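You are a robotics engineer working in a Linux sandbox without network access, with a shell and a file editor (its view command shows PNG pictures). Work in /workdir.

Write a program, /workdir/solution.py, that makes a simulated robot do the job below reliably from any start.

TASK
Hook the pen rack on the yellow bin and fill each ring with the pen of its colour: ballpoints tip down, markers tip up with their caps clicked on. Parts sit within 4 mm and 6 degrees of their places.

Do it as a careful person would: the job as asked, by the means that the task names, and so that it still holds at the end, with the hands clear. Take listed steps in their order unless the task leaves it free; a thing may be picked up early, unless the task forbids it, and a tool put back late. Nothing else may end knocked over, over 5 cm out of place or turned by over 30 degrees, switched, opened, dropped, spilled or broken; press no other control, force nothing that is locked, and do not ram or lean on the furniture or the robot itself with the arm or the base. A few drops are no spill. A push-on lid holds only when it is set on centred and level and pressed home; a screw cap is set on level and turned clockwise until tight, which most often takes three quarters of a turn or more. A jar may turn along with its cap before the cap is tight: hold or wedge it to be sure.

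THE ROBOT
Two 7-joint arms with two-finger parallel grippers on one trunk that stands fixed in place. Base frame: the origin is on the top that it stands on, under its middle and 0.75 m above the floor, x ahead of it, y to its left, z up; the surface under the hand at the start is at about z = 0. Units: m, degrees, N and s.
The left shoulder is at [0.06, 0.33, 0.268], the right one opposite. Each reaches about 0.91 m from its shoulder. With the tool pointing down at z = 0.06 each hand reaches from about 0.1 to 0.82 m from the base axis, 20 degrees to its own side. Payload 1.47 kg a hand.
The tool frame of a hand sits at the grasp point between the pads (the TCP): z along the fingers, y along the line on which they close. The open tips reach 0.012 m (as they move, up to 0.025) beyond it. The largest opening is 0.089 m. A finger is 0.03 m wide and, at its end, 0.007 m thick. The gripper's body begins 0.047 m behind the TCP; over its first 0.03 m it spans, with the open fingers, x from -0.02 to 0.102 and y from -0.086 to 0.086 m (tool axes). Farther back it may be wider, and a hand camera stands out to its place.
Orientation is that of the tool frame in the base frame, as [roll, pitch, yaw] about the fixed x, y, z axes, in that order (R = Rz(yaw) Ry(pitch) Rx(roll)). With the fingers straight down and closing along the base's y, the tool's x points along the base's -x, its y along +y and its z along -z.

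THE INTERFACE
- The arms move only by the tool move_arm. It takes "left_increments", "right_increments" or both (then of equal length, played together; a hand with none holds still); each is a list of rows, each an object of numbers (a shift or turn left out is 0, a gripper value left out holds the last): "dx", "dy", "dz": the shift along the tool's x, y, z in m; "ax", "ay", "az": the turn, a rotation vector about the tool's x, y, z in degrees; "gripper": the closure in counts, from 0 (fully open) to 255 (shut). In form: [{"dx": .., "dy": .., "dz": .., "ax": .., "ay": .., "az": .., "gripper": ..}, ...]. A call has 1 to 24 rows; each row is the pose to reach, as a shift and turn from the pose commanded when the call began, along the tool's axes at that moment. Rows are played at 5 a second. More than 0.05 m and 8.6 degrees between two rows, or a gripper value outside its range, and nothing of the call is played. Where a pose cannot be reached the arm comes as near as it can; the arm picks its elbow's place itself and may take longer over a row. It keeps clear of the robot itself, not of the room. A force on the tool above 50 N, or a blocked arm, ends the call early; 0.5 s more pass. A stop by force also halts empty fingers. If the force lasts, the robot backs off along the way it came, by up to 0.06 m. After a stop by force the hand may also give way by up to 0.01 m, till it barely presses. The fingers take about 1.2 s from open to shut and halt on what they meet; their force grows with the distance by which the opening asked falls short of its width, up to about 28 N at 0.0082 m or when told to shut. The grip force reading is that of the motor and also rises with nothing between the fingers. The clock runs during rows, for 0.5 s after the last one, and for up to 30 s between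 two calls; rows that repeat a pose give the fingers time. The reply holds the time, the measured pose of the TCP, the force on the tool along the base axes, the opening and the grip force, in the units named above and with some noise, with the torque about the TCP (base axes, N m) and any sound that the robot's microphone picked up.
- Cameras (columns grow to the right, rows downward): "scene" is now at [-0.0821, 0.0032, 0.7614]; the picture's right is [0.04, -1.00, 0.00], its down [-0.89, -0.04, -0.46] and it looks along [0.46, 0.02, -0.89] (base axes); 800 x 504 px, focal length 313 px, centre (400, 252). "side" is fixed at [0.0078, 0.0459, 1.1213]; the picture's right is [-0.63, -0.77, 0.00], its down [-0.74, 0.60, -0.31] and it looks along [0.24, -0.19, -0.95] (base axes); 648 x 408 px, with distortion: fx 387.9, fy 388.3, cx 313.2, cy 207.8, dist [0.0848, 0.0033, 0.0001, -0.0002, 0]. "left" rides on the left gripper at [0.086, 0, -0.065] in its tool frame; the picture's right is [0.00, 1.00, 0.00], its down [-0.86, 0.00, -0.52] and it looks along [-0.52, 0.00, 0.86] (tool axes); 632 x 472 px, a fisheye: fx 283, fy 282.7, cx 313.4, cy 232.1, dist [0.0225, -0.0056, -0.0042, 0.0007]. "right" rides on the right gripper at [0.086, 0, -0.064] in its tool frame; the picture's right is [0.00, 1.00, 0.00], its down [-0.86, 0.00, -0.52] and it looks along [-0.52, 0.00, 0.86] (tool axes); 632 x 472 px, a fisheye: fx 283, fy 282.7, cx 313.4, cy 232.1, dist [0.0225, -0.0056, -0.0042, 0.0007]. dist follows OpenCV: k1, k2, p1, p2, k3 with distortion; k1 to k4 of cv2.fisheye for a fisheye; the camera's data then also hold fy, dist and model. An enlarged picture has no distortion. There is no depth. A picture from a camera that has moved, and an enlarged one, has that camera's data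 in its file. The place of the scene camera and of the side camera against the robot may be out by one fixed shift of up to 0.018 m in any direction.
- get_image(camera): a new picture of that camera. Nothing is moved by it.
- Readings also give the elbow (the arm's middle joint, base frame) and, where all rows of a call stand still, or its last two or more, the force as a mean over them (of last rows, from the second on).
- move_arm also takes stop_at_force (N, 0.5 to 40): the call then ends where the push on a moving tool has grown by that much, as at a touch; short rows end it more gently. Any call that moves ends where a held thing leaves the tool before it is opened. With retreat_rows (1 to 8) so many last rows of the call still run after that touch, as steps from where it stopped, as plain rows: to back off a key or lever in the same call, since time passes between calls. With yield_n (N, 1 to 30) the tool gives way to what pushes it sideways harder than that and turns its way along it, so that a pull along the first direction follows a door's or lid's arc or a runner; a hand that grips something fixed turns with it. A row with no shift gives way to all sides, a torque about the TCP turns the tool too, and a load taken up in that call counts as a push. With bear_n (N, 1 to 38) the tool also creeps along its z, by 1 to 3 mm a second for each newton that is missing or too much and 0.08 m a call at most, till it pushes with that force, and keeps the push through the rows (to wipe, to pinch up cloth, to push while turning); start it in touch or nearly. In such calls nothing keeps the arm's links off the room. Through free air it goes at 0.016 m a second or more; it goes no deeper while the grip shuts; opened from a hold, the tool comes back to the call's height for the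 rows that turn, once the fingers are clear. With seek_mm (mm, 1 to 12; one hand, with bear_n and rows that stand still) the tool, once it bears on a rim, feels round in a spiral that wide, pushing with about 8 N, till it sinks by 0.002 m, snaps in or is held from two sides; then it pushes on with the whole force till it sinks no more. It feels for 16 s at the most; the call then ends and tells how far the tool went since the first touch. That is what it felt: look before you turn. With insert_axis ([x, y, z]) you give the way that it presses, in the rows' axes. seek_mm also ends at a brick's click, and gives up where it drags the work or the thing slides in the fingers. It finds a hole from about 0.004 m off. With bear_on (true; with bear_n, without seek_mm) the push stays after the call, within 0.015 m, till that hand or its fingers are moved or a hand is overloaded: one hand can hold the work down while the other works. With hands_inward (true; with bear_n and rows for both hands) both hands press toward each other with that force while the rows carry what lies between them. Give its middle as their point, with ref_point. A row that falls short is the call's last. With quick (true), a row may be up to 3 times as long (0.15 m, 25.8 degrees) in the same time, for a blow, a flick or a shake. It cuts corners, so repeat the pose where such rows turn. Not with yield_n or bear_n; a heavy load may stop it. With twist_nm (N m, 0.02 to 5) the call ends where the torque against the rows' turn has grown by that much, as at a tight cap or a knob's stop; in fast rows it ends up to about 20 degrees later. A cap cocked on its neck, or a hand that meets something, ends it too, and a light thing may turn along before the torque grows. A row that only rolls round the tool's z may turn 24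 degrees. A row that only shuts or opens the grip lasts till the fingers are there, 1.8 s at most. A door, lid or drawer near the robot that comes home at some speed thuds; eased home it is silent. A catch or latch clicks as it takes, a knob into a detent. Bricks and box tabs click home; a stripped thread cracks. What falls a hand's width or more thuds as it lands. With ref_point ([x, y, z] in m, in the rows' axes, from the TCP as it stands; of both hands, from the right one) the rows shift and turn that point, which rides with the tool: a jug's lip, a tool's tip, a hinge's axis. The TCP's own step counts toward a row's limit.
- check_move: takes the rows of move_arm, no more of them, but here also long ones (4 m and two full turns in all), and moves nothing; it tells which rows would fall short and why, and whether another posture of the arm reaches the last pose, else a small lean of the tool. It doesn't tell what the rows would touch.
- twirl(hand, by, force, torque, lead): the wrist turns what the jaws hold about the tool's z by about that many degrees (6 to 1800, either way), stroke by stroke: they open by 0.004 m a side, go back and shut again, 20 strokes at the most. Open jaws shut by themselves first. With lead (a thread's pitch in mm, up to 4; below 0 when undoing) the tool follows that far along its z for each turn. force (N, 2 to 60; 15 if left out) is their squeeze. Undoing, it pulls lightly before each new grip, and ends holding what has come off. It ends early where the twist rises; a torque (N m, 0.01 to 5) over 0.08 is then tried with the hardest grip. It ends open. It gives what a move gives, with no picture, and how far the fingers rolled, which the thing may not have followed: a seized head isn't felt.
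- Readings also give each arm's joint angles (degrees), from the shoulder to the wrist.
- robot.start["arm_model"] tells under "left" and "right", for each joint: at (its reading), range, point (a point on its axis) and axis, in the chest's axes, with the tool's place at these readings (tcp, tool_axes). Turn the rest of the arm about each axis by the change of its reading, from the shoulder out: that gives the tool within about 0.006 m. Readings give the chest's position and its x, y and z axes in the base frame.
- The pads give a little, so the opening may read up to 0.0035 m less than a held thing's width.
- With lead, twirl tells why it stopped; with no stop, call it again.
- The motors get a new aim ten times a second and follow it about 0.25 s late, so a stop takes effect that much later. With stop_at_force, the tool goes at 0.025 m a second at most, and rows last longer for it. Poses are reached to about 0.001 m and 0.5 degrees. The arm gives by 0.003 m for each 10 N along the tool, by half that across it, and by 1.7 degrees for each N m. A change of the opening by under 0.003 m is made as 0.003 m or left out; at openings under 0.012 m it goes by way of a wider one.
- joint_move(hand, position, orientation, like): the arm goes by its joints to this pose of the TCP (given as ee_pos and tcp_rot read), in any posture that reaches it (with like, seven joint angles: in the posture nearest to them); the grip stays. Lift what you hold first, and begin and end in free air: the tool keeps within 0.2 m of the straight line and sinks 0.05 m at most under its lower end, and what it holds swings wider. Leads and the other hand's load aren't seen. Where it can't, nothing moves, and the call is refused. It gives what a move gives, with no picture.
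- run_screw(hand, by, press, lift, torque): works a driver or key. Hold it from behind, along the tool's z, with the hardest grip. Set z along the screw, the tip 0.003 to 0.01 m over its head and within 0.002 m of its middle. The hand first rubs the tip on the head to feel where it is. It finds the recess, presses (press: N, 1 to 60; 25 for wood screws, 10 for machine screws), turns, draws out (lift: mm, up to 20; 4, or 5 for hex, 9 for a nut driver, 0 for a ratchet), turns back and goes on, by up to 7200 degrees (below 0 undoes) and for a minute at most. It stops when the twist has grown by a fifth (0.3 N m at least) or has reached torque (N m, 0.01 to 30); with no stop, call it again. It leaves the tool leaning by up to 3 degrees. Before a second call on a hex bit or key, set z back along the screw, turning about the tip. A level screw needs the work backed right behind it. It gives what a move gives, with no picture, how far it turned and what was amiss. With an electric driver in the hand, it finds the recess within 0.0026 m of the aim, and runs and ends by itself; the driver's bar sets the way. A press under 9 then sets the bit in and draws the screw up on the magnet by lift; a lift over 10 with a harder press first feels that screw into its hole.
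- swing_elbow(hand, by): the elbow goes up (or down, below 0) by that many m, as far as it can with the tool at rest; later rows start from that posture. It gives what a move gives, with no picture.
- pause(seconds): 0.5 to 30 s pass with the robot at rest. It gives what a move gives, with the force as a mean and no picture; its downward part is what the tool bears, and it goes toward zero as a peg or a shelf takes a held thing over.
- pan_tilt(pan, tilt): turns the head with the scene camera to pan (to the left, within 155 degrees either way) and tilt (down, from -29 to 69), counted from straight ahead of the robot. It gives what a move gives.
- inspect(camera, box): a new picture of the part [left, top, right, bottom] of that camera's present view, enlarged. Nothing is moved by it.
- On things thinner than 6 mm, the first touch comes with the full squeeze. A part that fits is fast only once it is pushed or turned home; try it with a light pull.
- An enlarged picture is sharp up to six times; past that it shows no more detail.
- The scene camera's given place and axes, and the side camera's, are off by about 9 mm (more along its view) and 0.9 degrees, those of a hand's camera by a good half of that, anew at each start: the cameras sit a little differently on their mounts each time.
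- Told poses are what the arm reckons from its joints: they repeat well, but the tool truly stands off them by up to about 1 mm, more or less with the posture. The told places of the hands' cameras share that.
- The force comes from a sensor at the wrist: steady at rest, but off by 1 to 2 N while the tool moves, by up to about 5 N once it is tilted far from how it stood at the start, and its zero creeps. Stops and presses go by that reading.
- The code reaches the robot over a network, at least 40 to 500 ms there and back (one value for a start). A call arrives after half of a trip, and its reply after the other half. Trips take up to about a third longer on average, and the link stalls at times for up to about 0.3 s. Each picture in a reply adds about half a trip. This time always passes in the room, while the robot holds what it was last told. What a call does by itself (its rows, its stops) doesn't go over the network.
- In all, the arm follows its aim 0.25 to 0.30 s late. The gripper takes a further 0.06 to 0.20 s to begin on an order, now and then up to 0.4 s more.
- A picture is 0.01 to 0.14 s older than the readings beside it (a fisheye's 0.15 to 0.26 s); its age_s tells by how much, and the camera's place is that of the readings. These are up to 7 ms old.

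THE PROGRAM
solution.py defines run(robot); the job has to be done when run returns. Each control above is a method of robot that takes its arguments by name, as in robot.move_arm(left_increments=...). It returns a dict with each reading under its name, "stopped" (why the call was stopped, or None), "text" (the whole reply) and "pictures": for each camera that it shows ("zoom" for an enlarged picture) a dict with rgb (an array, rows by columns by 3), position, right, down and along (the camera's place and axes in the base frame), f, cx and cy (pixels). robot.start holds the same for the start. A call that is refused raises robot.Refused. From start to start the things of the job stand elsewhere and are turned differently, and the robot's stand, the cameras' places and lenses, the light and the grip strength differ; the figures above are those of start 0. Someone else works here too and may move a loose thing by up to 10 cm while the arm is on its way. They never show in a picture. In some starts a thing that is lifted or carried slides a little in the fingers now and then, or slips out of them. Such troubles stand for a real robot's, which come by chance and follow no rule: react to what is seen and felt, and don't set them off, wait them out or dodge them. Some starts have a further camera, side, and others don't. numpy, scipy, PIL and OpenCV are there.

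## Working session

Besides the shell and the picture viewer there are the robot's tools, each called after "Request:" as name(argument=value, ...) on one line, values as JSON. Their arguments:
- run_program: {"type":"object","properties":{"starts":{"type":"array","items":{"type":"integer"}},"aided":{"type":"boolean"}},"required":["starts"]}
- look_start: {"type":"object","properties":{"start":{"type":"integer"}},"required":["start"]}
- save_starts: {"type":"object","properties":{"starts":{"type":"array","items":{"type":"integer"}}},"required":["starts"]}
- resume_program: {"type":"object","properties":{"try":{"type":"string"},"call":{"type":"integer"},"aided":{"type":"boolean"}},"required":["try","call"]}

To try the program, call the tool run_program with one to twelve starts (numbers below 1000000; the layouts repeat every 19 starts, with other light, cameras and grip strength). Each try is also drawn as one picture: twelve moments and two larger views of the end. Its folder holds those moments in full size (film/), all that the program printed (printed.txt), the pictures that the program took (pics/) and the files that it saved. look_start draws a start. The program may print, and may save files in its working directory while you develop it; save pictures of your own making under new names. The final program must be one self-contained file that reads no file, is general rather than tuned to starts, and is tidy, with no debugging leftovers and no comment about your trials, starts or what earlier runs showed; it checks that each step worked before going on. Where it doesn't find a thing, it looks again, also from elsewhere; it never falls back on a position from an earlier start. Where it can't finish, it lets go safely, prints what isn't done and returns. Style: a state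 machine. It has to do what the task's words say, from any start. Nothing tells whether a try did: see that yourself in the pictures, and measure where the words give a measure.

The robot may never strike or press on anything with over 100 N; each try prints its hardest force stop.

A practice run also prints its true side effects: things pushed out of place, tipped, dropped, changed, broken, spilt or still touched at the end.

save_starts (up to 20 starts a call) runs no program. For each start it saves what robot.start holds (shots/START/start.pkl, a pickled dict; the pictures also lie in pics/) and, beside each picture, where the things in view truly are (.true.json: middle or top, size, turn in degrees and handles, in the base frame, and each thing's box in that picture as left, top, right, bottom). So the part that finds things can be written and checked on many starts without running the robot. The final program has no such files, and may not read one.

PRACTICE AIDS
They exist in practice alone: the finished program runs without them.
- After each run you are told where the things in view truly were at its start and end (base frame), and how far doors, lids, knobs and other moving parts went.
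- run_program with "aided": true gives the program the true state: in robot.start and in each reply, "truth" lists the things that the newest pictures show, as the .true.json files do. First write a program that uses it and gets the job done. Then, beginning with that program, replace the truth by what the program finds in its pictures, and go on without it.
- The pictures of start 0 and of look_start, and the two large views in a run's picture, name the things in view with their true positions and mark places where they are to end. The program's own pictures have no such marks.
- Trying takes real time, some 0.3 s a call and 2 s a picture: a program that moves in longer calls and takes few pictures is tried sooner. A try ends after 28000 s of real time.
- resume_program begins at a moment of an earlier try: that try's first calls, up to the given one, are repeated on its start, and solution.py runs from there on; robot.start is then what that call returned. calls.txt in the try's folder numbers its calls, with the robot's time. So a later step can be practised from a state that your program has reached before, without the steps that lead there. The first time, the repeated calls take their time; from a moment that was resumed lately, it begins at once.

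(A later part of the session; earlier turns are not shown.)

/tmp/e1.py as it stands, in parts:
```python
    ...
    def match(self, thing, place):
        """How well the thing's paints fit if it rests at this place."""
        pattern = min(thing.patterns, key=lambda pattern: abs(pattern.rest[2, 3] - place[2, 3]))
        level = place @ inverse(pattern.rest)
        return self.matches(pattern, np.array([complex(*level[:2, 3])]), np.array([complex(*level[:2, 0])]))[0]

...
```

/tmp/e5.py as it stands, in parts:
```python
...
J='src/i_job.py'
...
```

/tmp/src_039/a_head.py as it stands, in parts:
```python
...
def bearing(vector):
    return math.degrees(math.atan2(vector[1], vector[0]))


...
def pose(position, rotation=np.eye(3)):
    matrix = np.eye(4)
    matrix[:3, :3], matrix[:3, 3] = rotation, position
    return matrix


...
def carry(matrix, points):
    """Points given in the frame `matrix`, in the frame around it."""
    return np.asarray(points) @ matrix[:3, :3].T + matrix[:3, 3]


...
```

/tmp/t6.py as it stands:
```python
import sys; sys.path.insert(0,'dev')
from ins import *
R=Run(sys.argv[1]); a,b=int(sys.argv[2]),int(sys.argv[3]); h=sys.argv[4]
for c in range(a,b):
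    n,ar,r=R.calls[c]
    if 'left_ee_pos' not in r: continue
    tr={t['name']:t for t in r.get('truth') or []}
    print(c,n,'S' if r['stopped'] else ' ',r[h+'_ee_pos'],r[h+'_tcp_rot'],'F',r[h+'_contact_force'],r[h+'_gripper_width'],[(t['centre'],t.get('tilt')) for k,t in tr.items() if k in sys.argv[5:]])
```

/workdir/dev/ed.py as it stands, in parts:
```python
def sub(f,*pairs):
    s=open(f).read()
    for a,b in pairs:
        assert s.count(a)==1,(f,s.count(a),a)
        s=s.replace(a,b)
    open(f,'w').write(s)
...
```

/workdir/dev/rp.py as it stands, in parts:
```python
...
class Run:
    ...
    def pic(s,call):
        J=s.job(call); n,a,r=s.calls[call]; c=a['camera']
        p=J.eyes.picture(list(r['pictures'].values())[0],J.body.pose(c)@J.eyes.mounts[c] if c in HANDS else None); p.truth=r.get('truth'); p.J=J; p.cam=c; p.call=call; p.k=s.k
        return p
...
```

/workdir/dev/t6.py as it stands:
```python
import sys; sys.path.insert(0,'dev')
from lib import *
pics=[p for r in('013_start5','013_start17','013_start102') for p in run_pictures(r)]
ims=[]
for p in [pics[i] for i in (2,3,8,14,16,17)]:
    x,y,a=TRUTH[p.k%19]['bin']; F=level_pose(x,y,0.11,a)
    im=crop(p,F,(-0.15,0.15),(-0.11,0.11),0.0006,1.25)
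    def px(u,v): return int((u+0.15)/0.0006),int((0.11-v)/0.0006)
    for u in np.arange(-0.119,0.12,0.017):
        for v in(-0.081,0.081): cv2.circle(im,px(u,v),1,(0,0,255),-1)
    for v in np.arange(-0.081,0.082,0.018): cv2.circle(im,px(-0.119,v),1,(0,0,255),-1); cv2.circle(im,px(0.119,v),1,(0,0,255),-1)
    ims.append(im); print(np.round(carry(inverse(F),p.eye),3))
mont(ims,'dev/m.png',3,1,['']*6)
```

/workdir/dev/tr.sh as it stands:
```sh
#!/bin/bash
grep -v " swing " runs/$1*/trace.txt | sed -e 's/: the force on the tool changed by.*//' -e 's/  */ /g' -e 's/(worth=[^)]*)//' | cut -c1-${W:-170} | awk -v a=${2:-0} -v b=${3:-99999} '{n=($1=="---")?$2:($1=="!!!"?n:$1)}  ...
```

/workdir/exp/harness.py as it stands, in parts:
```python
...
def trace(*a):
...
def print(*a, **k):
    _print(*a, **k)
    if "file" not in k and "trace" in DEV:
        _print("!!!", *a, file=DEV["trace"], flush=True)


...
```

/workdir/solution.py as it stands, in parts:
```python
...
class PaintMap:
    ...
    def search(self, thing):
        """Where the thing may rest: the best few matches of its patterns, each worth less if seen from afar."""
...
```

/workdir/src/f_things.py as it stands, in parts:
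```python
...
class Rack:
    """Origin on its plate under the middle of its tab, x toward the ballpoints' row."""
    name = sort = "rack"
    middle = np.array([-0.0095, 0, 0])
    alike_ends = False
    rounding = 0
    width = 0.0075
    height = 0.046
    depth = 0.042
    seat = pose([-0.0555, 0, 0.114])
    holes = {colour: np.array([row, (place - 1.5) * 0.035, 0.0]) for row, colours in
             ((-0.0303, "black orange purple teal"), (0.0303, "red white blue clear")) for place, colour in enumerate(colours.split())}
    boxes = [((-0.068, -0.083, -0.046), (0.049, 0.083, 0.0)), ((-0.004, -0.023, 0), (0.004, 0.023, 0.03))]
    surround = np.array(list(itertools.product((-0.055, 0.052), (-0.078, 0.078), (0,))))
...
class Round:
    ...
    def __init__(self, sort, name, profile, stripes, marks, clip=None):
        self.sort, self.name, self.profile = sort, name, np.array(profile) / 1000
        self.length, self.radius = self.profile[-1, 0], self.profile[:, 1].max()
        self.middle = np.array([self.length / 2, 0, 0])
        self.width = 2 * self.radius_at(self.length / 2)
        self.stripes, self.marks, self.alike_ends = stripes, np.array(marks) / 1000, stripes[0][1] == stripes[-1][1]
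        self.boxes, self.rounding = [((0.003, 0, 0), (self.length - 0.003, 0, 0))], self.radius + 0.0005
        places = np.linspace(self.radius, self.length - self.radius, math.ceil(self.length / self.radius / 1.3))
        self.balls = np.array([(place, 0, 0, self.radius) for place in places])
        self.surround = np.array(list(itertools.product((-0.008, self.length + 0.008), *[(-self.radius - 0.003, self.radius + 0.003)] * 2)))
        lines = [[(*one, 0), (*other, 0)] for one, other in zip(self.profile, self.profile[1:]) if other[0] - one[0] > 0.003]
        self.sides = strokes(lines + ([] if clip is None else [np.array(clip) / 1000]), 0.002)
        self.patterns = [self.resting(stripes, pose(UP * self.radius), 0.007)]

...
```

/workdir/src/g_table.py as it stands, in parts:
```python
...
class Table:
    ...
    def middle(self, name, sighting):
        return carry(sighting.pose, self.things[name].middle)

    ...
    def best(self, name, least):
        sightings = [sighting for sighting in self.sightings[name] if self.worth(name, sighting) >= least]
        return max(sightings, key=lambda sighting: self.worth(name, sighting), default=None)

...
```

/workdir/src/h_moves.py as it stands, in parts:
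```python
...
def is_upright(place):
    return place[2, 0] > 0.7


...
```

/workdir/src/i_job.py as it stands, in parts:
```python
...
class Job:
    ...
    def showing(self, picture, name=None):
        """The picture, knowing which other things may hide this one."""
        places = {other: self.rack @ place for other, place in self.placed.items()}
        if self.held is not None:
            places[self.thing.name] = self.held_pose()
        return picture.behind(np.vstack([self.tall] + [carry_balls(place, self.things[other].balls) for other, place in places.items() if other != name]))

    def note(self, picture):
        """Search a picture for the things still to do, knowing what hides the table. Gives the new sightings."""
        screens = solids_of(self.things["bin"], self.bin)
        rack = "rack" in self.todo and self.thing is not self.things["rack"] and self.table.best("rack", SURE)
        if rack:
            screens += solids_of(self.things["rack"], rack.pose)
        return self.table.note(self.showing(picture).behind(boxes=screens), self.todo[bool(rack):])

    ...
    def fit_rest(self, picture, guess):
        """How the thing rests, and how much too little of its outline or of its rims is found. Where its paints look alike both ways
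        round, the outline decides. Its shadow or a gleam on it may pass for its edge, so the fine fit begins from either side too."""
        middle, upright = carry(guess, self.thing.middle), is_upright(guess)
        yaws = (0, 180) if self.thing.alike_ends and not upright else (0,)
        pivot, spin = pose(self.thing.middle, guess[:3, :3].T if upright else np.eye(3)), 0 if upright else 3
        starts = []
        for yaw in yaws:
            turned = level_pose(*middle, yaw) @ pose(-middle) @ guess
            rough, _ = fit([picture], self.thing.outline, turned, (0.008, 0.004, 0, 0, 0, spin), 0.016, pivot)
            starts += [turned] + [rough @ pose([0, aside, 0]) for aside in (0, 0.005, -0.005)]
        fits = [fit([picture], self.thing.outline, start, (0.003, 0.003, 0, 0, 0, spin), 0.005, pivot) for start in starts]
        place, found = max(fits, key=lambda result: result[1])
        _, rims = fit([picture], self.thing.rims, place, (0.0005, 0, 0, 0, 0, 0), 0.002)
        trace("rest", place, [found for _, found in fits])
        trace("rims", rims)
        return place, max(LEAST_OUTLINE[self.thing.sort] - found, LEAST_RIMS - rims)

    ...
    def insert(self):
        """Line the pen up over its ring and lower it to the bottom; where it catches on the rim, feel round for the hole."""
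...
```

View /workdir/dev/m.png

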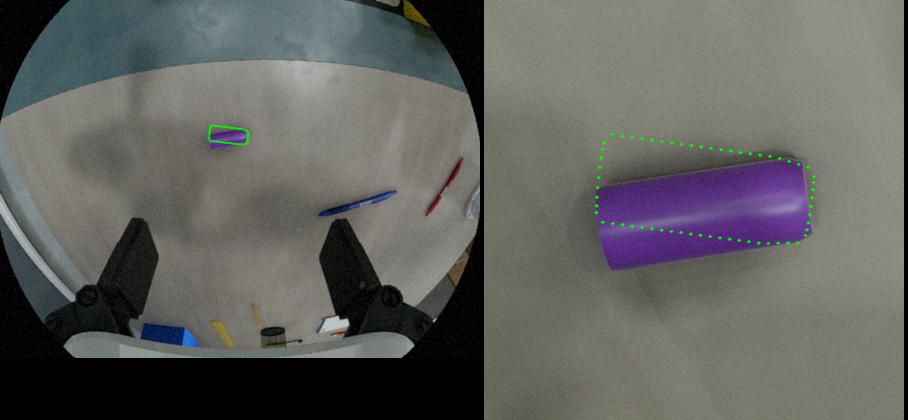

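```bash
cd /workdir && python3 - <<'E'
import sys; sys.path.insert(0,'dev')
from ed import *
sub('src/i_job.py',
('''        yaws = (0, 180) if self.thing.alike_ends and not upright else (0,)
        pivot, spin = pose(self.thing.middle, guess[:3, :3].T if upright else np.eye(3)), 0 if upright else 3
''','''        yaws, spin = ((0,), 0) if upright else (self.thing.yaws, 6 if self.thing.sort == "cap" else 3)
        pivot = pose(self.thing.middle, guess[:3, :3].T if upright else np.eye(3))
'''),
('''Where its paints look alike both ways
        round, the outline decides. Its shadow''','''Where its paints leave its direction
        open, the outline decides. Its shadow'''))
sub('src/f_things.py',
('    alike_ends = False\n','    yaws = (0,)\n'),
('''        self.stripes, self.marks, self.alike_ends = stripes, np.array(marks) / 1000, stripes[0][1] == stripes[-1][1]
''','''        self.stripes, self.marks = stripes, np.array(marks) / 1000
        ends, slants = (0, 180) if stripes[0][1] == stripes[-1][1] else (0,), (0, 16, -16) if sort == "cap" else (0,)
        self.yaws = [end + slant for end in ends for slant in slants]  # by which a match of its paints may be turned
'''))
E
cat > /tmp/v8.py <<'E'
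import sys,re,time; sys.path.insert(0,'dev')
from rp import *
for d in sorted(glob.glob('runs/03[3-9]_*')+glob.glob('runs/04*')):
    if not os.path.exists(d+'/trace.txt'): continue
    L=open(d+'/trace.txt').read().split('\n'); name=None; todo=[]; best=[]
    for l in L:
        p=l.split()
        if not p: continue
        if p[0]=='---': name=' '.join(p[5:-1]); best=[]
        elif p[1]=='rest' and name.endswith('cap'):
            m=re.match(r'\s*(\d+) rest <\[(.*?)\] rv\[(.*?)\].*> \[(.*)\]',l); best.append((max(map(float,m[4].split())),float(m[2].split()[2])))
        elif p[1]=='match' and best and not (max(best)[0]>0.92 and max(best)[1]<1): todo.append((int(p[0]),name,max(best)))
    if not todo: continue
    try: R=Run(os.path.basename(d))
    except Exception: continue
    for c,name,b in todo:
        try: w=R.pic(c-2); z=R.pic(c); J=w.J
        except Exception as e: continue
        if z.data['rgb'].max()==0 or J.sighting is None: continue
        mid=J.table.middle(name,J.sighting)
        near=[s for s in J.note(w)[name] if np.linalg.norm(J.table.middle(name,s)-mid)<0.04 and s.match>0.5]
        if not near: continue
        t=time.time(); F,lack=min((J.fit_rest(J.showing(z),s.pose) for s in near),key=lambda r:r[1])
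        print(R.name,c,name,'old',round(b[0],2),'new',round(0.92-lack,2),(carry(F,J.thing.middle)*1000).round(),'up' if is_upright(F) else round(bearing(F[:3,0])),round(time.time()-t,1),flush=True)
E
timeout 570 python3 /tmp/v8.py
```

```text
035_start212 250 purple cap old 0.67 new 0.67 [ 414. -523.    9.] 0 1.2
037_start228 254 orange cap old 0.52 new 0.7 [ 382. -184.    9.] 136 1.1
037_start228 277 orange cap old 0.83 new 0.85 [ 198. -576.    9.] 180 1.2
037_start228 290 orange cap old 0.82 new 0.81 [ 203. -565.    9.] 0 1.2
037_start228 298 orange cap old 0.85 new 0.85 [ 197. -564.    9.] -1 1.1
037_start228 307 orange cap old 0.78 new 0.75 [ 189. -563.    9.] 179 1.2
037_start228 312 orange cap old 0.85 new 0.85 [ 199. -567.    9.] -1 1.0
037_start228 317 orange cap old 0.75 new 0.73 [ 193. -563.    9.] 179 1.1
037_start228 322 orange cap old 0.83 new 0.85 [ 200. -567.    9.] -1 1.1
037_start228 327 orange cap old 0.78 new 0.75 [ 193. -563.    9.] 178 1.3
037_start228 332 orange cap old 0.83 new 0.85 [ 199. -567.    9.] 0 1.2
037_start228 337 orange cap old 0.73 new 0.73 [ 193. -563.    9.] 179 1.2
037_start228 342 orange cap old 0.85 new 0.85 [ 199. -567.    9.] -1 1.1
037_start228 353 purple cap old 0.38 new 0.55 [ 394. -564.    9.] 89 2.4
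037_start228 415 purple cap old 0.42 new 0.5 [ 359. -572.    9.] -180 1.2
037_start236 309 orange cap old 0.78 new 0.83 [ 248. -114.    9.] 180 1.1
037_start236 330 orange cap old 0.45 new 0.48 [ 245. -117.    9.] 179 1.0
037_start245 369 purple cap old 1.0 new 1.0 [ 589. -314.    9.] 54 1.1
037_start245 374 purple cap old 0.62 new 0.63 [ 589. -316.    9.] -125 1.1
037_start245 429 purple cap old 1.0 new 1.0 [ 589. -314.    9.] 54 1.1
037_start245 434 purple cap old 0.58 new 0.6 [ 589. -316.    9.] -125 1.0
037_start245 439 purple cap old 1.0 new 1.0 [ 590. -314.    9.] 54 0.9
037_start245 444 purple cap old 0.62 new 0.62 [ 589. -316.    9.] -125 0.8
037_start245 449 purple cap old 1.0 new 1.0 [ 590. -314.    9.] 54 0.9
037_start245 454 purple cap old 0.62 new 0.62 [ 589. -316.    9.] -125 1.1
037_start245 459 purple cap old 1.0 new 1.0 [ 589. -314.    9.] 54 1.1
039_start318 227 orange cap old 0.82 new 0.83 [ 250. -519.    9.] 1 1.1
039_start318 240 orange cap old 0.87 new 0.87 [ 248. -515.    9.] 0 1.1
039_start318 250 orange cap old 0.78 new 0.75 [ 266. -513.   21.] up 1.1
039_start318 255 orange cap old 0.8 new 0.8 [ 245. -512.    9.] 180 1.1
039_start318 260 orange cap old 0.53 new 0.57 [ 245. -519.    9.] 7 1.1
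039_start318 299 purple cap old 0.53 new 0.53 [ 413. -512.    9.] 0 1.2
041_start329 389 orange cap old 0.85 new 0.85 [ 248. -515.    9.] 0 1.1
041_start329 442 orange cap old 0.5 new 0.57 [-108. -316.   21.] up 2.0
041_start329 450 orange cap old 0.25 new 0.47 [-109. -294.    9.] -90 1.0
041_start329 470 orange cap old 0.6 new 0.62 [ 250. -520.    9.] 0 1.0
041_start329 486 orange cap old 0.82 new 0.42 [384. -67.  21.] up 0.7
042_start342 230 orange cap old 0.58 new 1.0 [ 367. -306.    9.] -50 0.9
042_start342 259 orange cap old 0.87 new 0.83 [ 196. -565.    9.] 179 1.8
042_start342 265 orange cap old 0.8 new 0.82 [ 205. -568.    9.] 0 1.0
042_start342 282 orange cap old 1.0 new 1.0 [ 367. -306.    9.] -50 1.0
042_start343 263 purple cap old 0.38 new 1.0 [674. 188.   9.] -174 0.9
042_start343 293 purple cap old 0.62 new 0.62 [ 405. -512.    9.] -180 1.0
042_start343 298 purple cap old 0.6 new 0.37 [ 395. -521.    9.] -90 1.1
```

```bash
cd /workdir && python3 /tmp/t6.py 042_start343 234 243 right | cut -c1-160; python3 /tmp/t6.py 041_start329 297 302 right | cut -c1-160; python3 /tmp/t6.py 042_start342 213 216 right | cut -c1-160; cat > /tmp/v9.py <<'E'
import sys,glob,os,re
import numpy as np
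from collections import Counter
N=Counter()
for d in sorted(glob.glob('runs/03[3-9]*')+glob.glob('runs/04*')):
    if not os.path.exists(d+'/trace.txt'): continue
    out=[]
    for l in open(d+'/trace.txt'):
        p=l.split()
        if not p: continue
        if p[0]=='---':
            name=' '.join(p[5:-1])
            if p[4]=='lift': N[name]+=1
        elif p[1]=='hold':
            m=re.match(r'\s*(\d+) hold <\[(.*?)\] rv\[(.*?)\].*> \[(.*)\]',l); t=np.array(m[2].split(),float); r=np.array(m[3].split(),float)
            if (np.linalg.norm(t)>2.8 or abs(r[1])>3) and max(map(float,m[4].split()))>0.6: out.append(f'{name}@{p[0]} x{t[0]} z{t[2]} r{r[1]}')
        if 'held thing left' in l: out.append(f'{name}@{p[0]} LEFT')
    if out and 'DROPS = 0\n' in open(d+'/solution.py').read(): print(os.path.basename(d)[4:],'; '.join(out))
print(N)
E
python3 /tmp/v9.py | cut -c1-260
```

```text
234 move_arm   [0.3142, -0.2616, 0.0467] [180.0, -0.2, -69.8] F [0.4, 0.9, -0.2] 0.0312 []
235 move_arm   [0.3142, -0.2616, 0.0468] [-179.9, -0.2, -69.8] F [0.1, 1.0, -0.2] 0.0168 []
236 move_arm   [0.3146, -0.2615, 0.1764] [-179.9, -0.2, -69.9] F [0.3, 1.0, -0.3] 0.0168 []
237 joint_move   [0.535, -0.1508, 0.2889] [-134.8, -25.5, -38.3] F [0.3, 1.1, -1.0] 0.0168 []
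239 joint_move   [0.5712, -0.0719, 0.3804] [-127.9, -49.9, -18.7] F [0.6, 1.3, -0.2] 0.0168 []
240 joint_move   [0.5502, 0.0128, 0.4435] [-157.1, -70.6, 32.8] F [0.6, 1.1, -0.4] 0.0168 []
241 joint_move S [0.4408, 0.1026, 0.415] [143.8, -35.8, 135.6] F [0.4, 0.8, -0.2] 0.0 []
242 joint_move   [0.3984, 0.0081, 0.3178] [179.9, -0.3, 165.1] F [0.1, 0.9, -0.4] 0.0 []
297 move_arm   [0.4047, -0.248, 0.0471] [-179.8, 0.1, 89.9] F [-0.3, -0.6, 0.1] 0.0316 []
298 move_arm   [0.4046, -0.2481, 0.0468] [-179.8, 0.1, 89.9] F [-0.3, -0.6, 0.0] 0.0177 []
299 move_arm   [0.4036, -0.2479, 0.1771] [180.0, 0.1, 90.0] F [-0.4, -0.7, -0.5] 0.0177 []
300 joint_move   [0.4096, -0.1217, 0.2452] [-179.4, 0.6, 120.5] F [0.1, -0.7, -0.1] 0.0177 []
301 joint_move S [0.3786, -0.0303, 0.2969] [-179.9, 0.5, 142.5] F [-2.2, 1.8, 1.3] 0.0 []
213 move_arm   [0.3757, -0.2922, 0.0468] [-179.9, 0.1, 106.0] F [0.2, 0.0, 0.4] 0.0317 []
214 move_arm   [0.3756, -0.2922, 0.0468] [-179.9, 0.1, 106.0] F [0.2, 0.0, 0.5] 0.0168 []
215 move_arm S [0.3755, -0.2929, 0.1768] [-180.0, 0.0, 106.1] F [0.1, 0.1, 0.2] 0.0 []
start302 white@342 x2.5 z-1.5 r-1.7
start308 blue@355 x2.7 z-1.4 r-0.4
start309 rack@51 x-0.1 z6.3 r0.1
start312 rack@37 LEFT
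start315 rack@40 LEFT
start318 purple@189 x0.4 z1.6 r5.2
start319 clear@420 x2.1 z-0.8 r-4.6
start323 orange cap@222 x3.2 z-2.6 r-3.5
start328 purple@171 x-0.3 z2.4 r4.9
start329 orange cap@301 LEFT
start330 rack@42 x0.2 z3.2 r0.6; black@84 x-3.2 z1.6 r0.1; purple@206 x-0.7 z2.1 r4.1
start331 white@358 x1.5 z-3.5 r-2.5
start332 clear@518 x-0.1 z-2.7 r-13.5
start335 red@279 x3.6 z-2.6 r-0.5; blue@355 x5.6 z-2.4 r-0.7
start336 orange@151 x-2.6 z2.3 r-0.6; red@280 x4.0 z8.3 r-8.6
start342 teal@127 x-2.7 z2.7 r-0.6; orange cap@215 LEFT; orange cap@292 x-2.6 z3.0 r2.1
start343 rack@42 x0.6 z3.4 r0.3; rack@52 x0.2 z4.1 r0.3; purple cap@241 LEFT
start344 orange@151 x-2.9 z2.6 r-0.9; white@307 x2.3 z-1.6 r0.4
start345 red@266 x5.4 z1.1 r-5.9
Counter({'teal': 86, 'clear': 81, 'blue': 80, 'rack': 79, 'black': 79, 'orange': 79, 'red': 79, 'white': 77, 'purple': 73, 'orange cap': 73, 'purple cap': 72})
```

```bash
cd /workdir && cat > /tmp/v10.py <<'E'
import sys,glob,os,re
from collections import Counter
N=Counter()
for d in sorted(glob.glob('runs/*')):
    if not os.path.exists(d+'/trace.txt'): continue
    s=open(d+'/solution.py').read()
    if re.search(r'DROPS = 0\.\d*[1-9]',s): continue
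    out=[]; st=name=None
    for l in open(d+'/trace.txt'):
        p=l.split()
        if not p: continue
        if p[0]=='---':
            st=p[4] if p[3].startswith('real') else p[3]; name=' '.join(p[5:-1]); c=p[1]
            if st=='lift': N[name]+=1
        if (p[0]=='!!!' and ('not in the fingers' in l or 'on its way' in l) and st!='grasp') or 'held thing left' in l: out.append(f'{name}@{c} {st}'+(' LEFT' if 'held thing left' in l else ''))
    if out: print(os.path.basename(d),'; '.join(out[:6]))
print(N)
E
python3 /tmp/v10.py | cut -c1-220; W=150 dev/tr.sh 042_start347 28 50 | grep -v " route \| rims " | head -30
```

```text
028_start4 rack@59 lift LEFT
035_start212 purple cap@230 bring LEFT; purple cap@230 bring; purple cap@250 approach; purple cap@254 approach; purple cap@257 approach; purple cap@260 approach
035_start214 clear@551 peer; clear@553 recover LEFT; clear@555 peer; clear@556 recover LEFT; clear@558 peer; clear@559 recover LEFT
039_start312 rack@36 lift LEFT; rack@36 lift
039_start315 rack@39 lift LEFT
041_start329 orange cap@299 bring LEFT; orange cap@299 bring
042_start342 orange cap@214 lift LEFT; orange cap@214 lift
042_start343 purple cap@236 bring LEFT; purple cap@236 bring
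Counter({'rack': 86, 'teal': 86, 'blue': 85, 'clear': 83, 'orange': 81, 'black': 80, 'white': 79, 'red': 78, 'purple': 74, 'orange cap': 74, 'purple cap': 74})
--- 28 t=51 real=71,10,226M choose left
--- 28 t=51 real=71,10,226M find rack left
--- 28 t=51 real=71,10,226M approach rack left
 28 sighting <[519.3 527.6 46. ] rv[ 0. 0. -84.] yaw-84.0> 0.9664 (np.float64(0.5033614642438384), 'left', 90)
--- 29 t=56 real=74,10,226M examine rack left
 33 rest <[519.2 528.1 46. ] rv[ 0. 0. -83.6] yaw-83.6> [0.9688 0.9714 0.9688 0.9688]
 33 match [0.9377] -0.2714
 33 grip (kind=90 opening=0.0215 cost=0) <[ 0. 0. 35.] rv[127.3 127.3 0. ] yaw90.0>
--- 33 t=60 real=83,12,226M grasp rack left
!!! rack: it is not in the fingers
--- 36 t=70 real=91,12,226M recover rack left
--- 38 t=74 real=95,12,226M find rack left
 38 look at [0.45 0.4 0. ]
--- 42 t=78 real=103,13,226M find rack left
 42 look at [0.25 0.4 0. ]
--- 45 t=83 real=110,14,226M find rack left
 45 look at [0.4 0.7 0. ]
--- 49 t=90 real=119,15,226M find rack left
--- 49 t=90 real=119,15,226M approach rack left
 49 sighting <[480. 489.6 46. ] rv[ 0. 0. -88.] yaw-88.0> 0.6639 (np.float64(1.9164737134214676), 'left', -90)
```

```bash
cd /workdir && W=150 dev/tr.sh 042_start343 36 66 | grep -v " route \| rims " | head -30; for r in 038_start309 041_start330; do W=150 dev/tr.sh $r 28 70 | grep " hold \| height \| check <" | head -3; done; grep -h " height " runs/04*/trace.txt runs/039*/trace.txt | awk '{printf "%s ", $3*1000}'; W=150 dev/tr.sh 042_start343 430 470 | grep " hold \|!!!"; W=150 dev/tr.sh 042_start345 255 290 | grep " hold \|!!!"
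```

```text
--- 37 t=67 real=94,12,224M lift rack right
 37 lift 0.0328 [0. 0. 0.]
--- 38 t=69 real=97,12,224M bring rack right
 38 deliveries [(cost=0.3593 hand=right choice=0) (cost=0.3603 hand=right choice=0) (cost=1.3729 hand=right choice=0)]
--- 40 t=75 real=104,12,224M hook rack right
 42 hold <[ 0.6 -1.2 3.4] rv[0. 0.3 0.2] yaw0.2> [0.9864 0.9899 0.9865]
 42 bin <[381. -84.3 0. ] rv[ 0. 0. -89.4] yaw-89.4> 1.0000
 48 stopped stopped in row 5 (right hand)
 48 height 0.0049
!!! rack: it did not go down on the bin
--- 48 t=88 real=124,13,224M recover rack right
--- 49 t=90 real=127,13,224M bring rack right
 49 deliveries [(cost=2.0753 hand=right choice=0) (cost=2.0805 hand=right choice=0) (cost=2.3425 hand=right choice=0)]
--- 50 t=91 real=129,13,224M hook rack right
 52 hold <[ 0.2 -0.1 4.1] rv[-0.1 0.3 0.1] yaw0.1> [0.9302 0.9801 0.9801]
 52 bin <[381.9 -79.6 0. ] rv[ 0. 0. -89.5] yaw-89.5> 1.0000
 58 stopped stopped in row 6 (right hand)
 58 height 0.0017
--- 58 t=105 real=148,13,224M let_go rack right
--- 62 t=110 real=154,13,224M check rack right
 64 bin <[381.9 -76.4 0. ] rv[ -0. -0. -90.5] yaw-90.5> 0.9110
 64 check <[-0.2 -1.1 -0.6] rv[0. 0.1 0.9] yaw0.9> 0.9323
--- 64 t=111 real=157,13,224M choose rack right
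--- 64 t=111 real=157,13,224M find black right
--- 64 t=111 real=157,13,224M approach black right
 64 sighting <[237.7 164.1 8.8] rv[ 0. 0. -76.] yaw-76.0> 0.9787 (np.float64(2.2452436089401346), 'right', 0)
--- 65 t=116 real=160,14,224M examine black right
 41 hold <[-0.3 -1. 0.5] rv[0. 0.1 0.1] yaw0.1> [0.9477 0.9379 0.9381]
 47 height 0.0054
 51 hold <[-0.1 -0.1 6.3] rv[-0.1 0.1 -0. ] yaw-0.0> [0.7492 0.9450 0.9450]
 42 hold <[0.2 1. 3.2] rv[ 0. 0.6 -0.1] yaw-0.1> [0.8971 0.8971 0.9003]
 48 height 0.0006
 54 check <[-0.6 0.2 -0.6] rv[-0.2 0.1 -1. ] yaw-1.0> 0.8854
2 -1 -0.6 -0.7 -1.1 -1.3 0.6 -0.6 -0.5 -0.6 -0.8 -0.8 -0.5 -0.5 -0.6 -0.7 -0.4 -0.8 -0.5 4.9 1.7 -1 -1 -0.5 -0.6 -0.7 -0.8 -0.8 -0.1 -0.5 -0.7 -0.6 -0.9 -0.6 -0.9 -0.5 -0.5  464 hold <[0.5 0.1 0.2] rv[-0. -0.3 0. ] yaw0.0> [0.7136 0.7136 0.7136]
 469 hold <[-0.4 0. -1.7] rv[ 0. -2.8 0.1] yaw0.1> [0.5614 0.8230 0.8087]
!!! clear: it has slid in the fingers
 261 hold <[ 1. -0.1 -0.1] rv[ 0. -0.3 -0. ] yaw-0.0> [0.7178 0.7186 0.7350]
 266 hold <[ 5.4 -0.1 1.1] rv[ 0. -5.9 -0.5] yaw-0.5> [0.5465 0.6071 0.4022]
!!! red: it has slid in the fingers
```

```bash
cd /workdir && grep -n "DROPS" -B3 -A14 exp/harness.py | head -60
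```

```text
124-
125-def dropping_swing(self, hand, posture):
126-    job = DEV.get("job")
127:    if DROPS and job and DEV["state"] == "bring" and job.held is not None:
128-        rng = DEV.setdefault("rng", np.random.default_rng(int(self.robot.start["pictures"]["scene"]["rgb"].sum()) + 1))
129-        fate = DEV.setdefault("fates", {})
130-        if job.thing.name not in fate:
131:            fate[job.thing.name] = int(rng.integers(1, 3)) if rng.random() < DROPS else -1
132-        fate[job.thing.name] -= 1
133-        if fate[job.thing.name] == 0:
134-            now = self.posture(hand)
135-            _swing(self, hand, now + (posture - now) * rng.uniform(0.1, 0.9))
136-            self.set_opening(hand, 0.03)
137-            self.set_opening(hand, 0)
138-            trace("DROPPED", job.thing.name, self.pose(hand)[:3, 3])
139-            raise Trouble("dropped on purpose")
140-    _swing(self, hand, posture)
141-
142-
143-Body.swing = dropping_swing
144-
145-
```

```bash
cd /workdir; ls; ls src dev; wc -l src/*.py; grep -n "def find" -A60 src/*.py | head -150
```

```text
dev
exp
pics
runs
shots
solution.py
src
start0
dev:
ba.py
ba2.py
binx.py
build.py
build.sh
cal006.pkl
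cam.py
diag.py
diag2.py
ed.py
end.py
ev.py
exam.py
f1.txt
f2.txt
feas.py
final.py
fing.pkl
fing.py
fing2.py
fing3.py
fing4.py
fing5.py
hold.py
hold2.py
hold3.py
hue.pkl
hue.py
hue2.py
hue3.py
ins.py
kin0.py
lean.py
lib.py
libx.py
logs.py
m.png
m1.png
m2.png
m3.png
marks.py
mktruth.py
mont.py
ov.py
recs.py
ring.py
rp.py
sight.py
slide.py
strips.py
sum.sh
swings.py
t1.py
t10.py
t11.py
t12.py
t2.py
t3.py
t4.py
t5.py
t6.py
t7.py
t8.py
t9.py
tall.pkl
tall.py
tight.py
tr.sh
truth.pkl
v.py
wb.py

src:
a_head.py
b_arm.py
c_body.py
d_fit.py
e_eyes.py
f_things.py
g_table.py
h_moves.py
i_job.py
    99 src/a_head.py
   117 src/b_arm.py
   304 src/c_body.py
   130 src/d_fit.py
    48 src/e_eyes.py
   265 src/f_things.py
   109 src/g_table.py
   126 src/h_moves.py
   773 src/i_job.py
  1971 total
src/i_job.py:98:    def find_bin(self, pictures):
src/i_job.py-99-        """Search the pictures for the bin; its outline tells its front from its back. Gives whether it is there."""
src/i_job.py-100-        thing = self.things["bin"]
src/i_job.py-101-        sightings = sorted((sighting for picture in pictures for sighting in PaintMap(picture).search(thing)), key=lambda sighting: -sighting.worth)
src/i_job.py-102-        fits = [fit(pictures, thing.outline, sighting.pose @ level_pose(0, 0, 0, yaw), (0.02, 0.02, 0, 0, 0, 6), 0.04, sharpness=0.0006)
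src/i_job.py-103-                for sighting in sightings[:3] for yaw in (0, 180)]
src/i_job.py-104-        place, found = max(fits, key=lambda result: result[1], default=(None, 0))
src/i_job.py-105-        trace("bin", place, found)
src/i_job.py-106-        if found > 0.8:
src/i_job.py-107-            self.bin = place
src/i_job.py-108-        return found > 0.8
src/i_job.py-109-
src/i_job.py:110:    def find_home(self, picture):
src/i_job.py-111-        """Search a picture for the bin, or for the rack once that is on it; gives whether it is there."""
src/i_job.py-112-        picture = self.showing(picture, "rack")
src/i_job.py-113-        if "rack" not in self.placed:
src/i_job.py-114-            return self.find_bin([picture])
src/i_job.py-115-        return any(sighting.pose[2, 3] > 0.1 and self.fit_rack(picture, sighting.pose, 0.008) for sighting in PaintMap(picture).search(self.things["rack"]))
src/i_job.py-116-
src/i_job.py-117-    def fit_bin(self, picture):
src/i_job.py-118-        """Measure where the bin stands; gives whether it was about where it had been."""
src/i_job.py-119-        place, found = fit([picture], self.things["bin"].outline, self.bin, (0.01, 0.01, 0, 0, 0, 3), 0.02, sharpness=0.0005)
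src/i_job.py-120-        trace("bin", place, found)
src/i_job.py-121-        if found > 0.75:
src/i_job.py-122-            self.bin, self.rack = place, place @ Rack.seat
src/i_job.py-123-        return found > 0.75
src/i_job.py-124-
src/i_job.py-125-    def fit_rack(self, picture, guess, doubt):
src/i_job.py-126-        """Measure where the rack hangs; gives whether it was about where it was guessed to be."""
src/i_job.py-127-        rack, picture = self.things["rack"], self.showing(picture, "rack").behind(carry_balls(guess, Rack.tab))
src/i_job.py-128-        place, found = fit([picture], rack.outline, guess, (doubt, doubt, 0, 0, 0, 400 * doubt), 2 * doubt)
src/i_job.py-129-        share = paint_share(picture, place, sum(rack.rings.values(), []))
src/i_job.py-130-        trace("rack", place, found, share)
src/i_job.py-131-        if found < 0.35 or share < 0.25 or found + share < 0.85:
src/i_job.py-132-            return False
src/i_job.py-133-        self.rack, self.bin = place, place @ inverse(Rack.seat)
src/i_job.py-134-        return True
src/i_job.py-135-
src/i_job.py-136-    def see_bin(self, picture):
src/i_job.py-137-        """Measure where the bin stands, by the rack on it if that can be; gives whether it was about where it had been."""
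src/i_job.py-138-        return "rack" in self.placed and self.fit_rack(picture, self.rack, 0.008) or self.fit_bin(self.showing(picture, "bin"))
src/i_job.py-139-
src/i_job.py-140-    def fit_hold(self, picture):
src/i_job.py-141-        """Measure how the thing lies in the fingers, allowing for a larger slide only where that fits better.
src/i_job.py-142-        Gives whether the hold has changed much."""
src/i_job.py-143-        self.check_hold()
src/i_job.py-144-        picture, guess = self.showing(picture, self.thing.name), self.held_pose()
src/i_job.py-145-        pads = inverse(self.held) @ pose([0, 0, 0.018])
src/i_job.py-146-        fits = [fit([picture], self.thing.outline, guess, (slide, 0.0005, slide, 0.4, 1200 * slide, 0.4), 3 * slide, pads) for slide in SLIDES]
src/i_job.py-147-        place, found = fits[np.argmax([found - 0.05 * rank for rank, (_, found) in enumerate(fits)])]
src/i_job.py-148-        trace("hold", inverse(guess @ pads) @ place @ pads, [found for _, found in fits])
src/i_job.py-149-        if found < 0.5:
src/i_job.py-150-            return False
src/i_job.py-151-        self.held = inverse(self.body.pose(self.hand)) @ place
src/i_job.py-152-        return np.any(np.greater(gap(guess @ pads, place @ pads), (0.005, 5)))
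src/i_job.py-153-
src/i_job.py-154-    def fit_marker(self, picture):
src/i_job.py-155-        """Measure how the marker that the cap belongs on stands in its ring; gives whether it was seen."""
src/i_job.py-156-        marker = self.things[self.thing.name.split()[0]]
src/i_job.py-157-        place, found = fit([self.showing(picture, marker.name)], marker.outline, self.marker(), (0, 0.0007, 0.0007, 0, 2, 2), 0.008, IN_RING)
src/i_job.py-158-        trace("marker", place, found, carry(place, (0.136, 0, 0)))
src/i_job.py-159-        if found > 0.5:
src/i_job.py-160-            self.placed[marker.name] = inverse(self.rack) @ place
src/i_job.py-161-        return found > 0.5
src/i_job.py-162-
src/i_job.py-163-    def fit_rest(self, picture, guess):
src/i_job.py-164-        """How the thing rests, and how much too little of its outline or of its rims is found. Where its paints leave its direction
src/i_job.py-165-        open, the outline decides. Its shadow or a gleam on it may pass for its edge, so the fine fit begins from either side too."""
src/i_job.py-166-        middle, upright = carry(guess, self.thing.middle), is_upright(guess)
src/i_job.py-167-        yaws, spin = ((0,), 0) if upright else (self.thing.yaws, 6 if self.thing.sort == "cap" else 3)
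src/i_job.py-168-        pivot = pose(self.thing.middle, guess[:3, :3].T if upright else np.eye(3))
src/i_job.py-169-        starts = []
src/i_job.py-170-        for yaw in yaws:
--
src/i_job.py:406:    def find(self):
src/i_job.py-407-        """Take the best sighting of the thing; without a good one, look from elsewhere and ask for less."""
src/i_job.py-408-        self.rest = None
src/i_job.py-409-        self.sighting = self.table.best(self.thing.name, SURE - 0.04 * self.looks)
src/i_job.py-410-        if self.sighting:
src/i_job.py-411-            return self.scout if self.planner.beyond_seen(self.table.middle(self.thing.name, self.sighting)) > -0.06 else self.approach
src/i_job.py-412-        if self.looks >= MOST_LOOKS:
src/i_job.py-413-            print(f"{self.thing.name}: not found")
src/i_job.py-414-            return self.give_up
src/i_job.py-415-        self.looks += 1
src/i_job.py-416-        self.look_around()
src/i_job.py-417-        return self.find
src/i_job.py-418-
src/i_job.py-419-    def scout(self):
src/i_job.py-420-        """The sighting is at the edge of what has been looked over: see from high up what stands round it."""
src/i_job.py-421-        middle = self.table.middle(self.thing.name, self.sighting) * [1, 1, 0]
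src/i_job.py-422-        pictures = [self.look_down_on(spot, 0.36) for spot in circle(middle - 0.06 * heading(bearing(middle - self.table.centre)), 0.06, 3)[:, :3]]
src/i_job.py-423-        pictures = [picture for picture in pictures if picture]
src/i_job.py-424-        if len(pictures) < 2:
src/i_job.py-425-            self.table.doubt(self.thing.name, self.sighting, 0.2)
src/i_job.py-426-            return self.find
src/i_job.py-427-        self.map_tall(pictures, middle, 0.15)
src/i_job.py-428-        for picture in pictures:
src/i_job.py-429-            self.note(picture)
src/i_job.py-430-        return self.find
src/i_job.py-431-
src/i_job.py-432-    def approach(self):
src/i_job.py-433-        """Bring the hand that suits best over the sighting."""
src/i_job.py-434-        self.rest = self.sighting.pose
src/i_job.py-435-        self.furnish()
src/i_job.py-436-        transfers = self.transfers([self.rest])
src/i_job.py-437-        trace("sighting", self.sighting.pose, self.sighting.worth, transfers and (transfers[0].cost, transfers[0].hand, transfers[0].choice[1].kind))
src/i_job.py-438-        if self.may_wait() and (not transfers or transfers[0].choice[1].kind in ("rake", "pinch")):
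src/i_job.py-439-            return self.put_off
src/i_job.py-440-        if not transfers:
src/i_job.py-441-            return self.peer
src/i_job.py-442-        try:
src/i_job.py-443-            _, self.grip = self.move(transfers)
src/i_job.py-444-        except Trouble as trouble:
src/i_job.py-445-            self.table.doubt(self.thing.name, self.sighting, 0.7 if isinstance(trouble, NoWay) else 0.2)
src/i_job.py-446-            raise
src/i_job.py-447-        self.attempt = self.hand, self.grip.kind
src/i_job.py-448-        return self.examine
src/i_job.py-449-
src/i_job.py-450-    def put_off(self):
src/i_job.py-451-        """Take the others of its sort first: one of them may lie in the way."""
src/i_job.py-452-        self.waited.add(self.thing.name)
src/i_job.py-453-        self.todo.insert(len(self.fellows()), self.todo.pop(0))
src/i_job.py-454-        return self.choose
src/i_job.py-455-
src/i_job.py-456-    def peer(self):
src/i_job.py-457-        """No hand can get at the sighting: see from above whether it is the thing, and if so whether the bin is in its way."""
src/i_job.py-458-        try:
src/i_job.py-459-            picture = self.look_down_on(self.table.middle(self.thing.name, self.sighting), 0.2)
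src/i_job.py-460-        except Trouble:
src/i_job.py-461-            self.table.doubt(self.thing.name, self.sighting, 0.2)
src/i_job.py-462-            raise
src/i_job.py-463-        if not picture:
src/i_job.py-464-            self.table.doubt(self.thing.name, self.sighting, 0.35)
src/i_job.py-465-        elif self.recognise(picture) and not self.transfers([self.rest]):
src/i_job.py-466-            if self.nudge_needed() is None:
```

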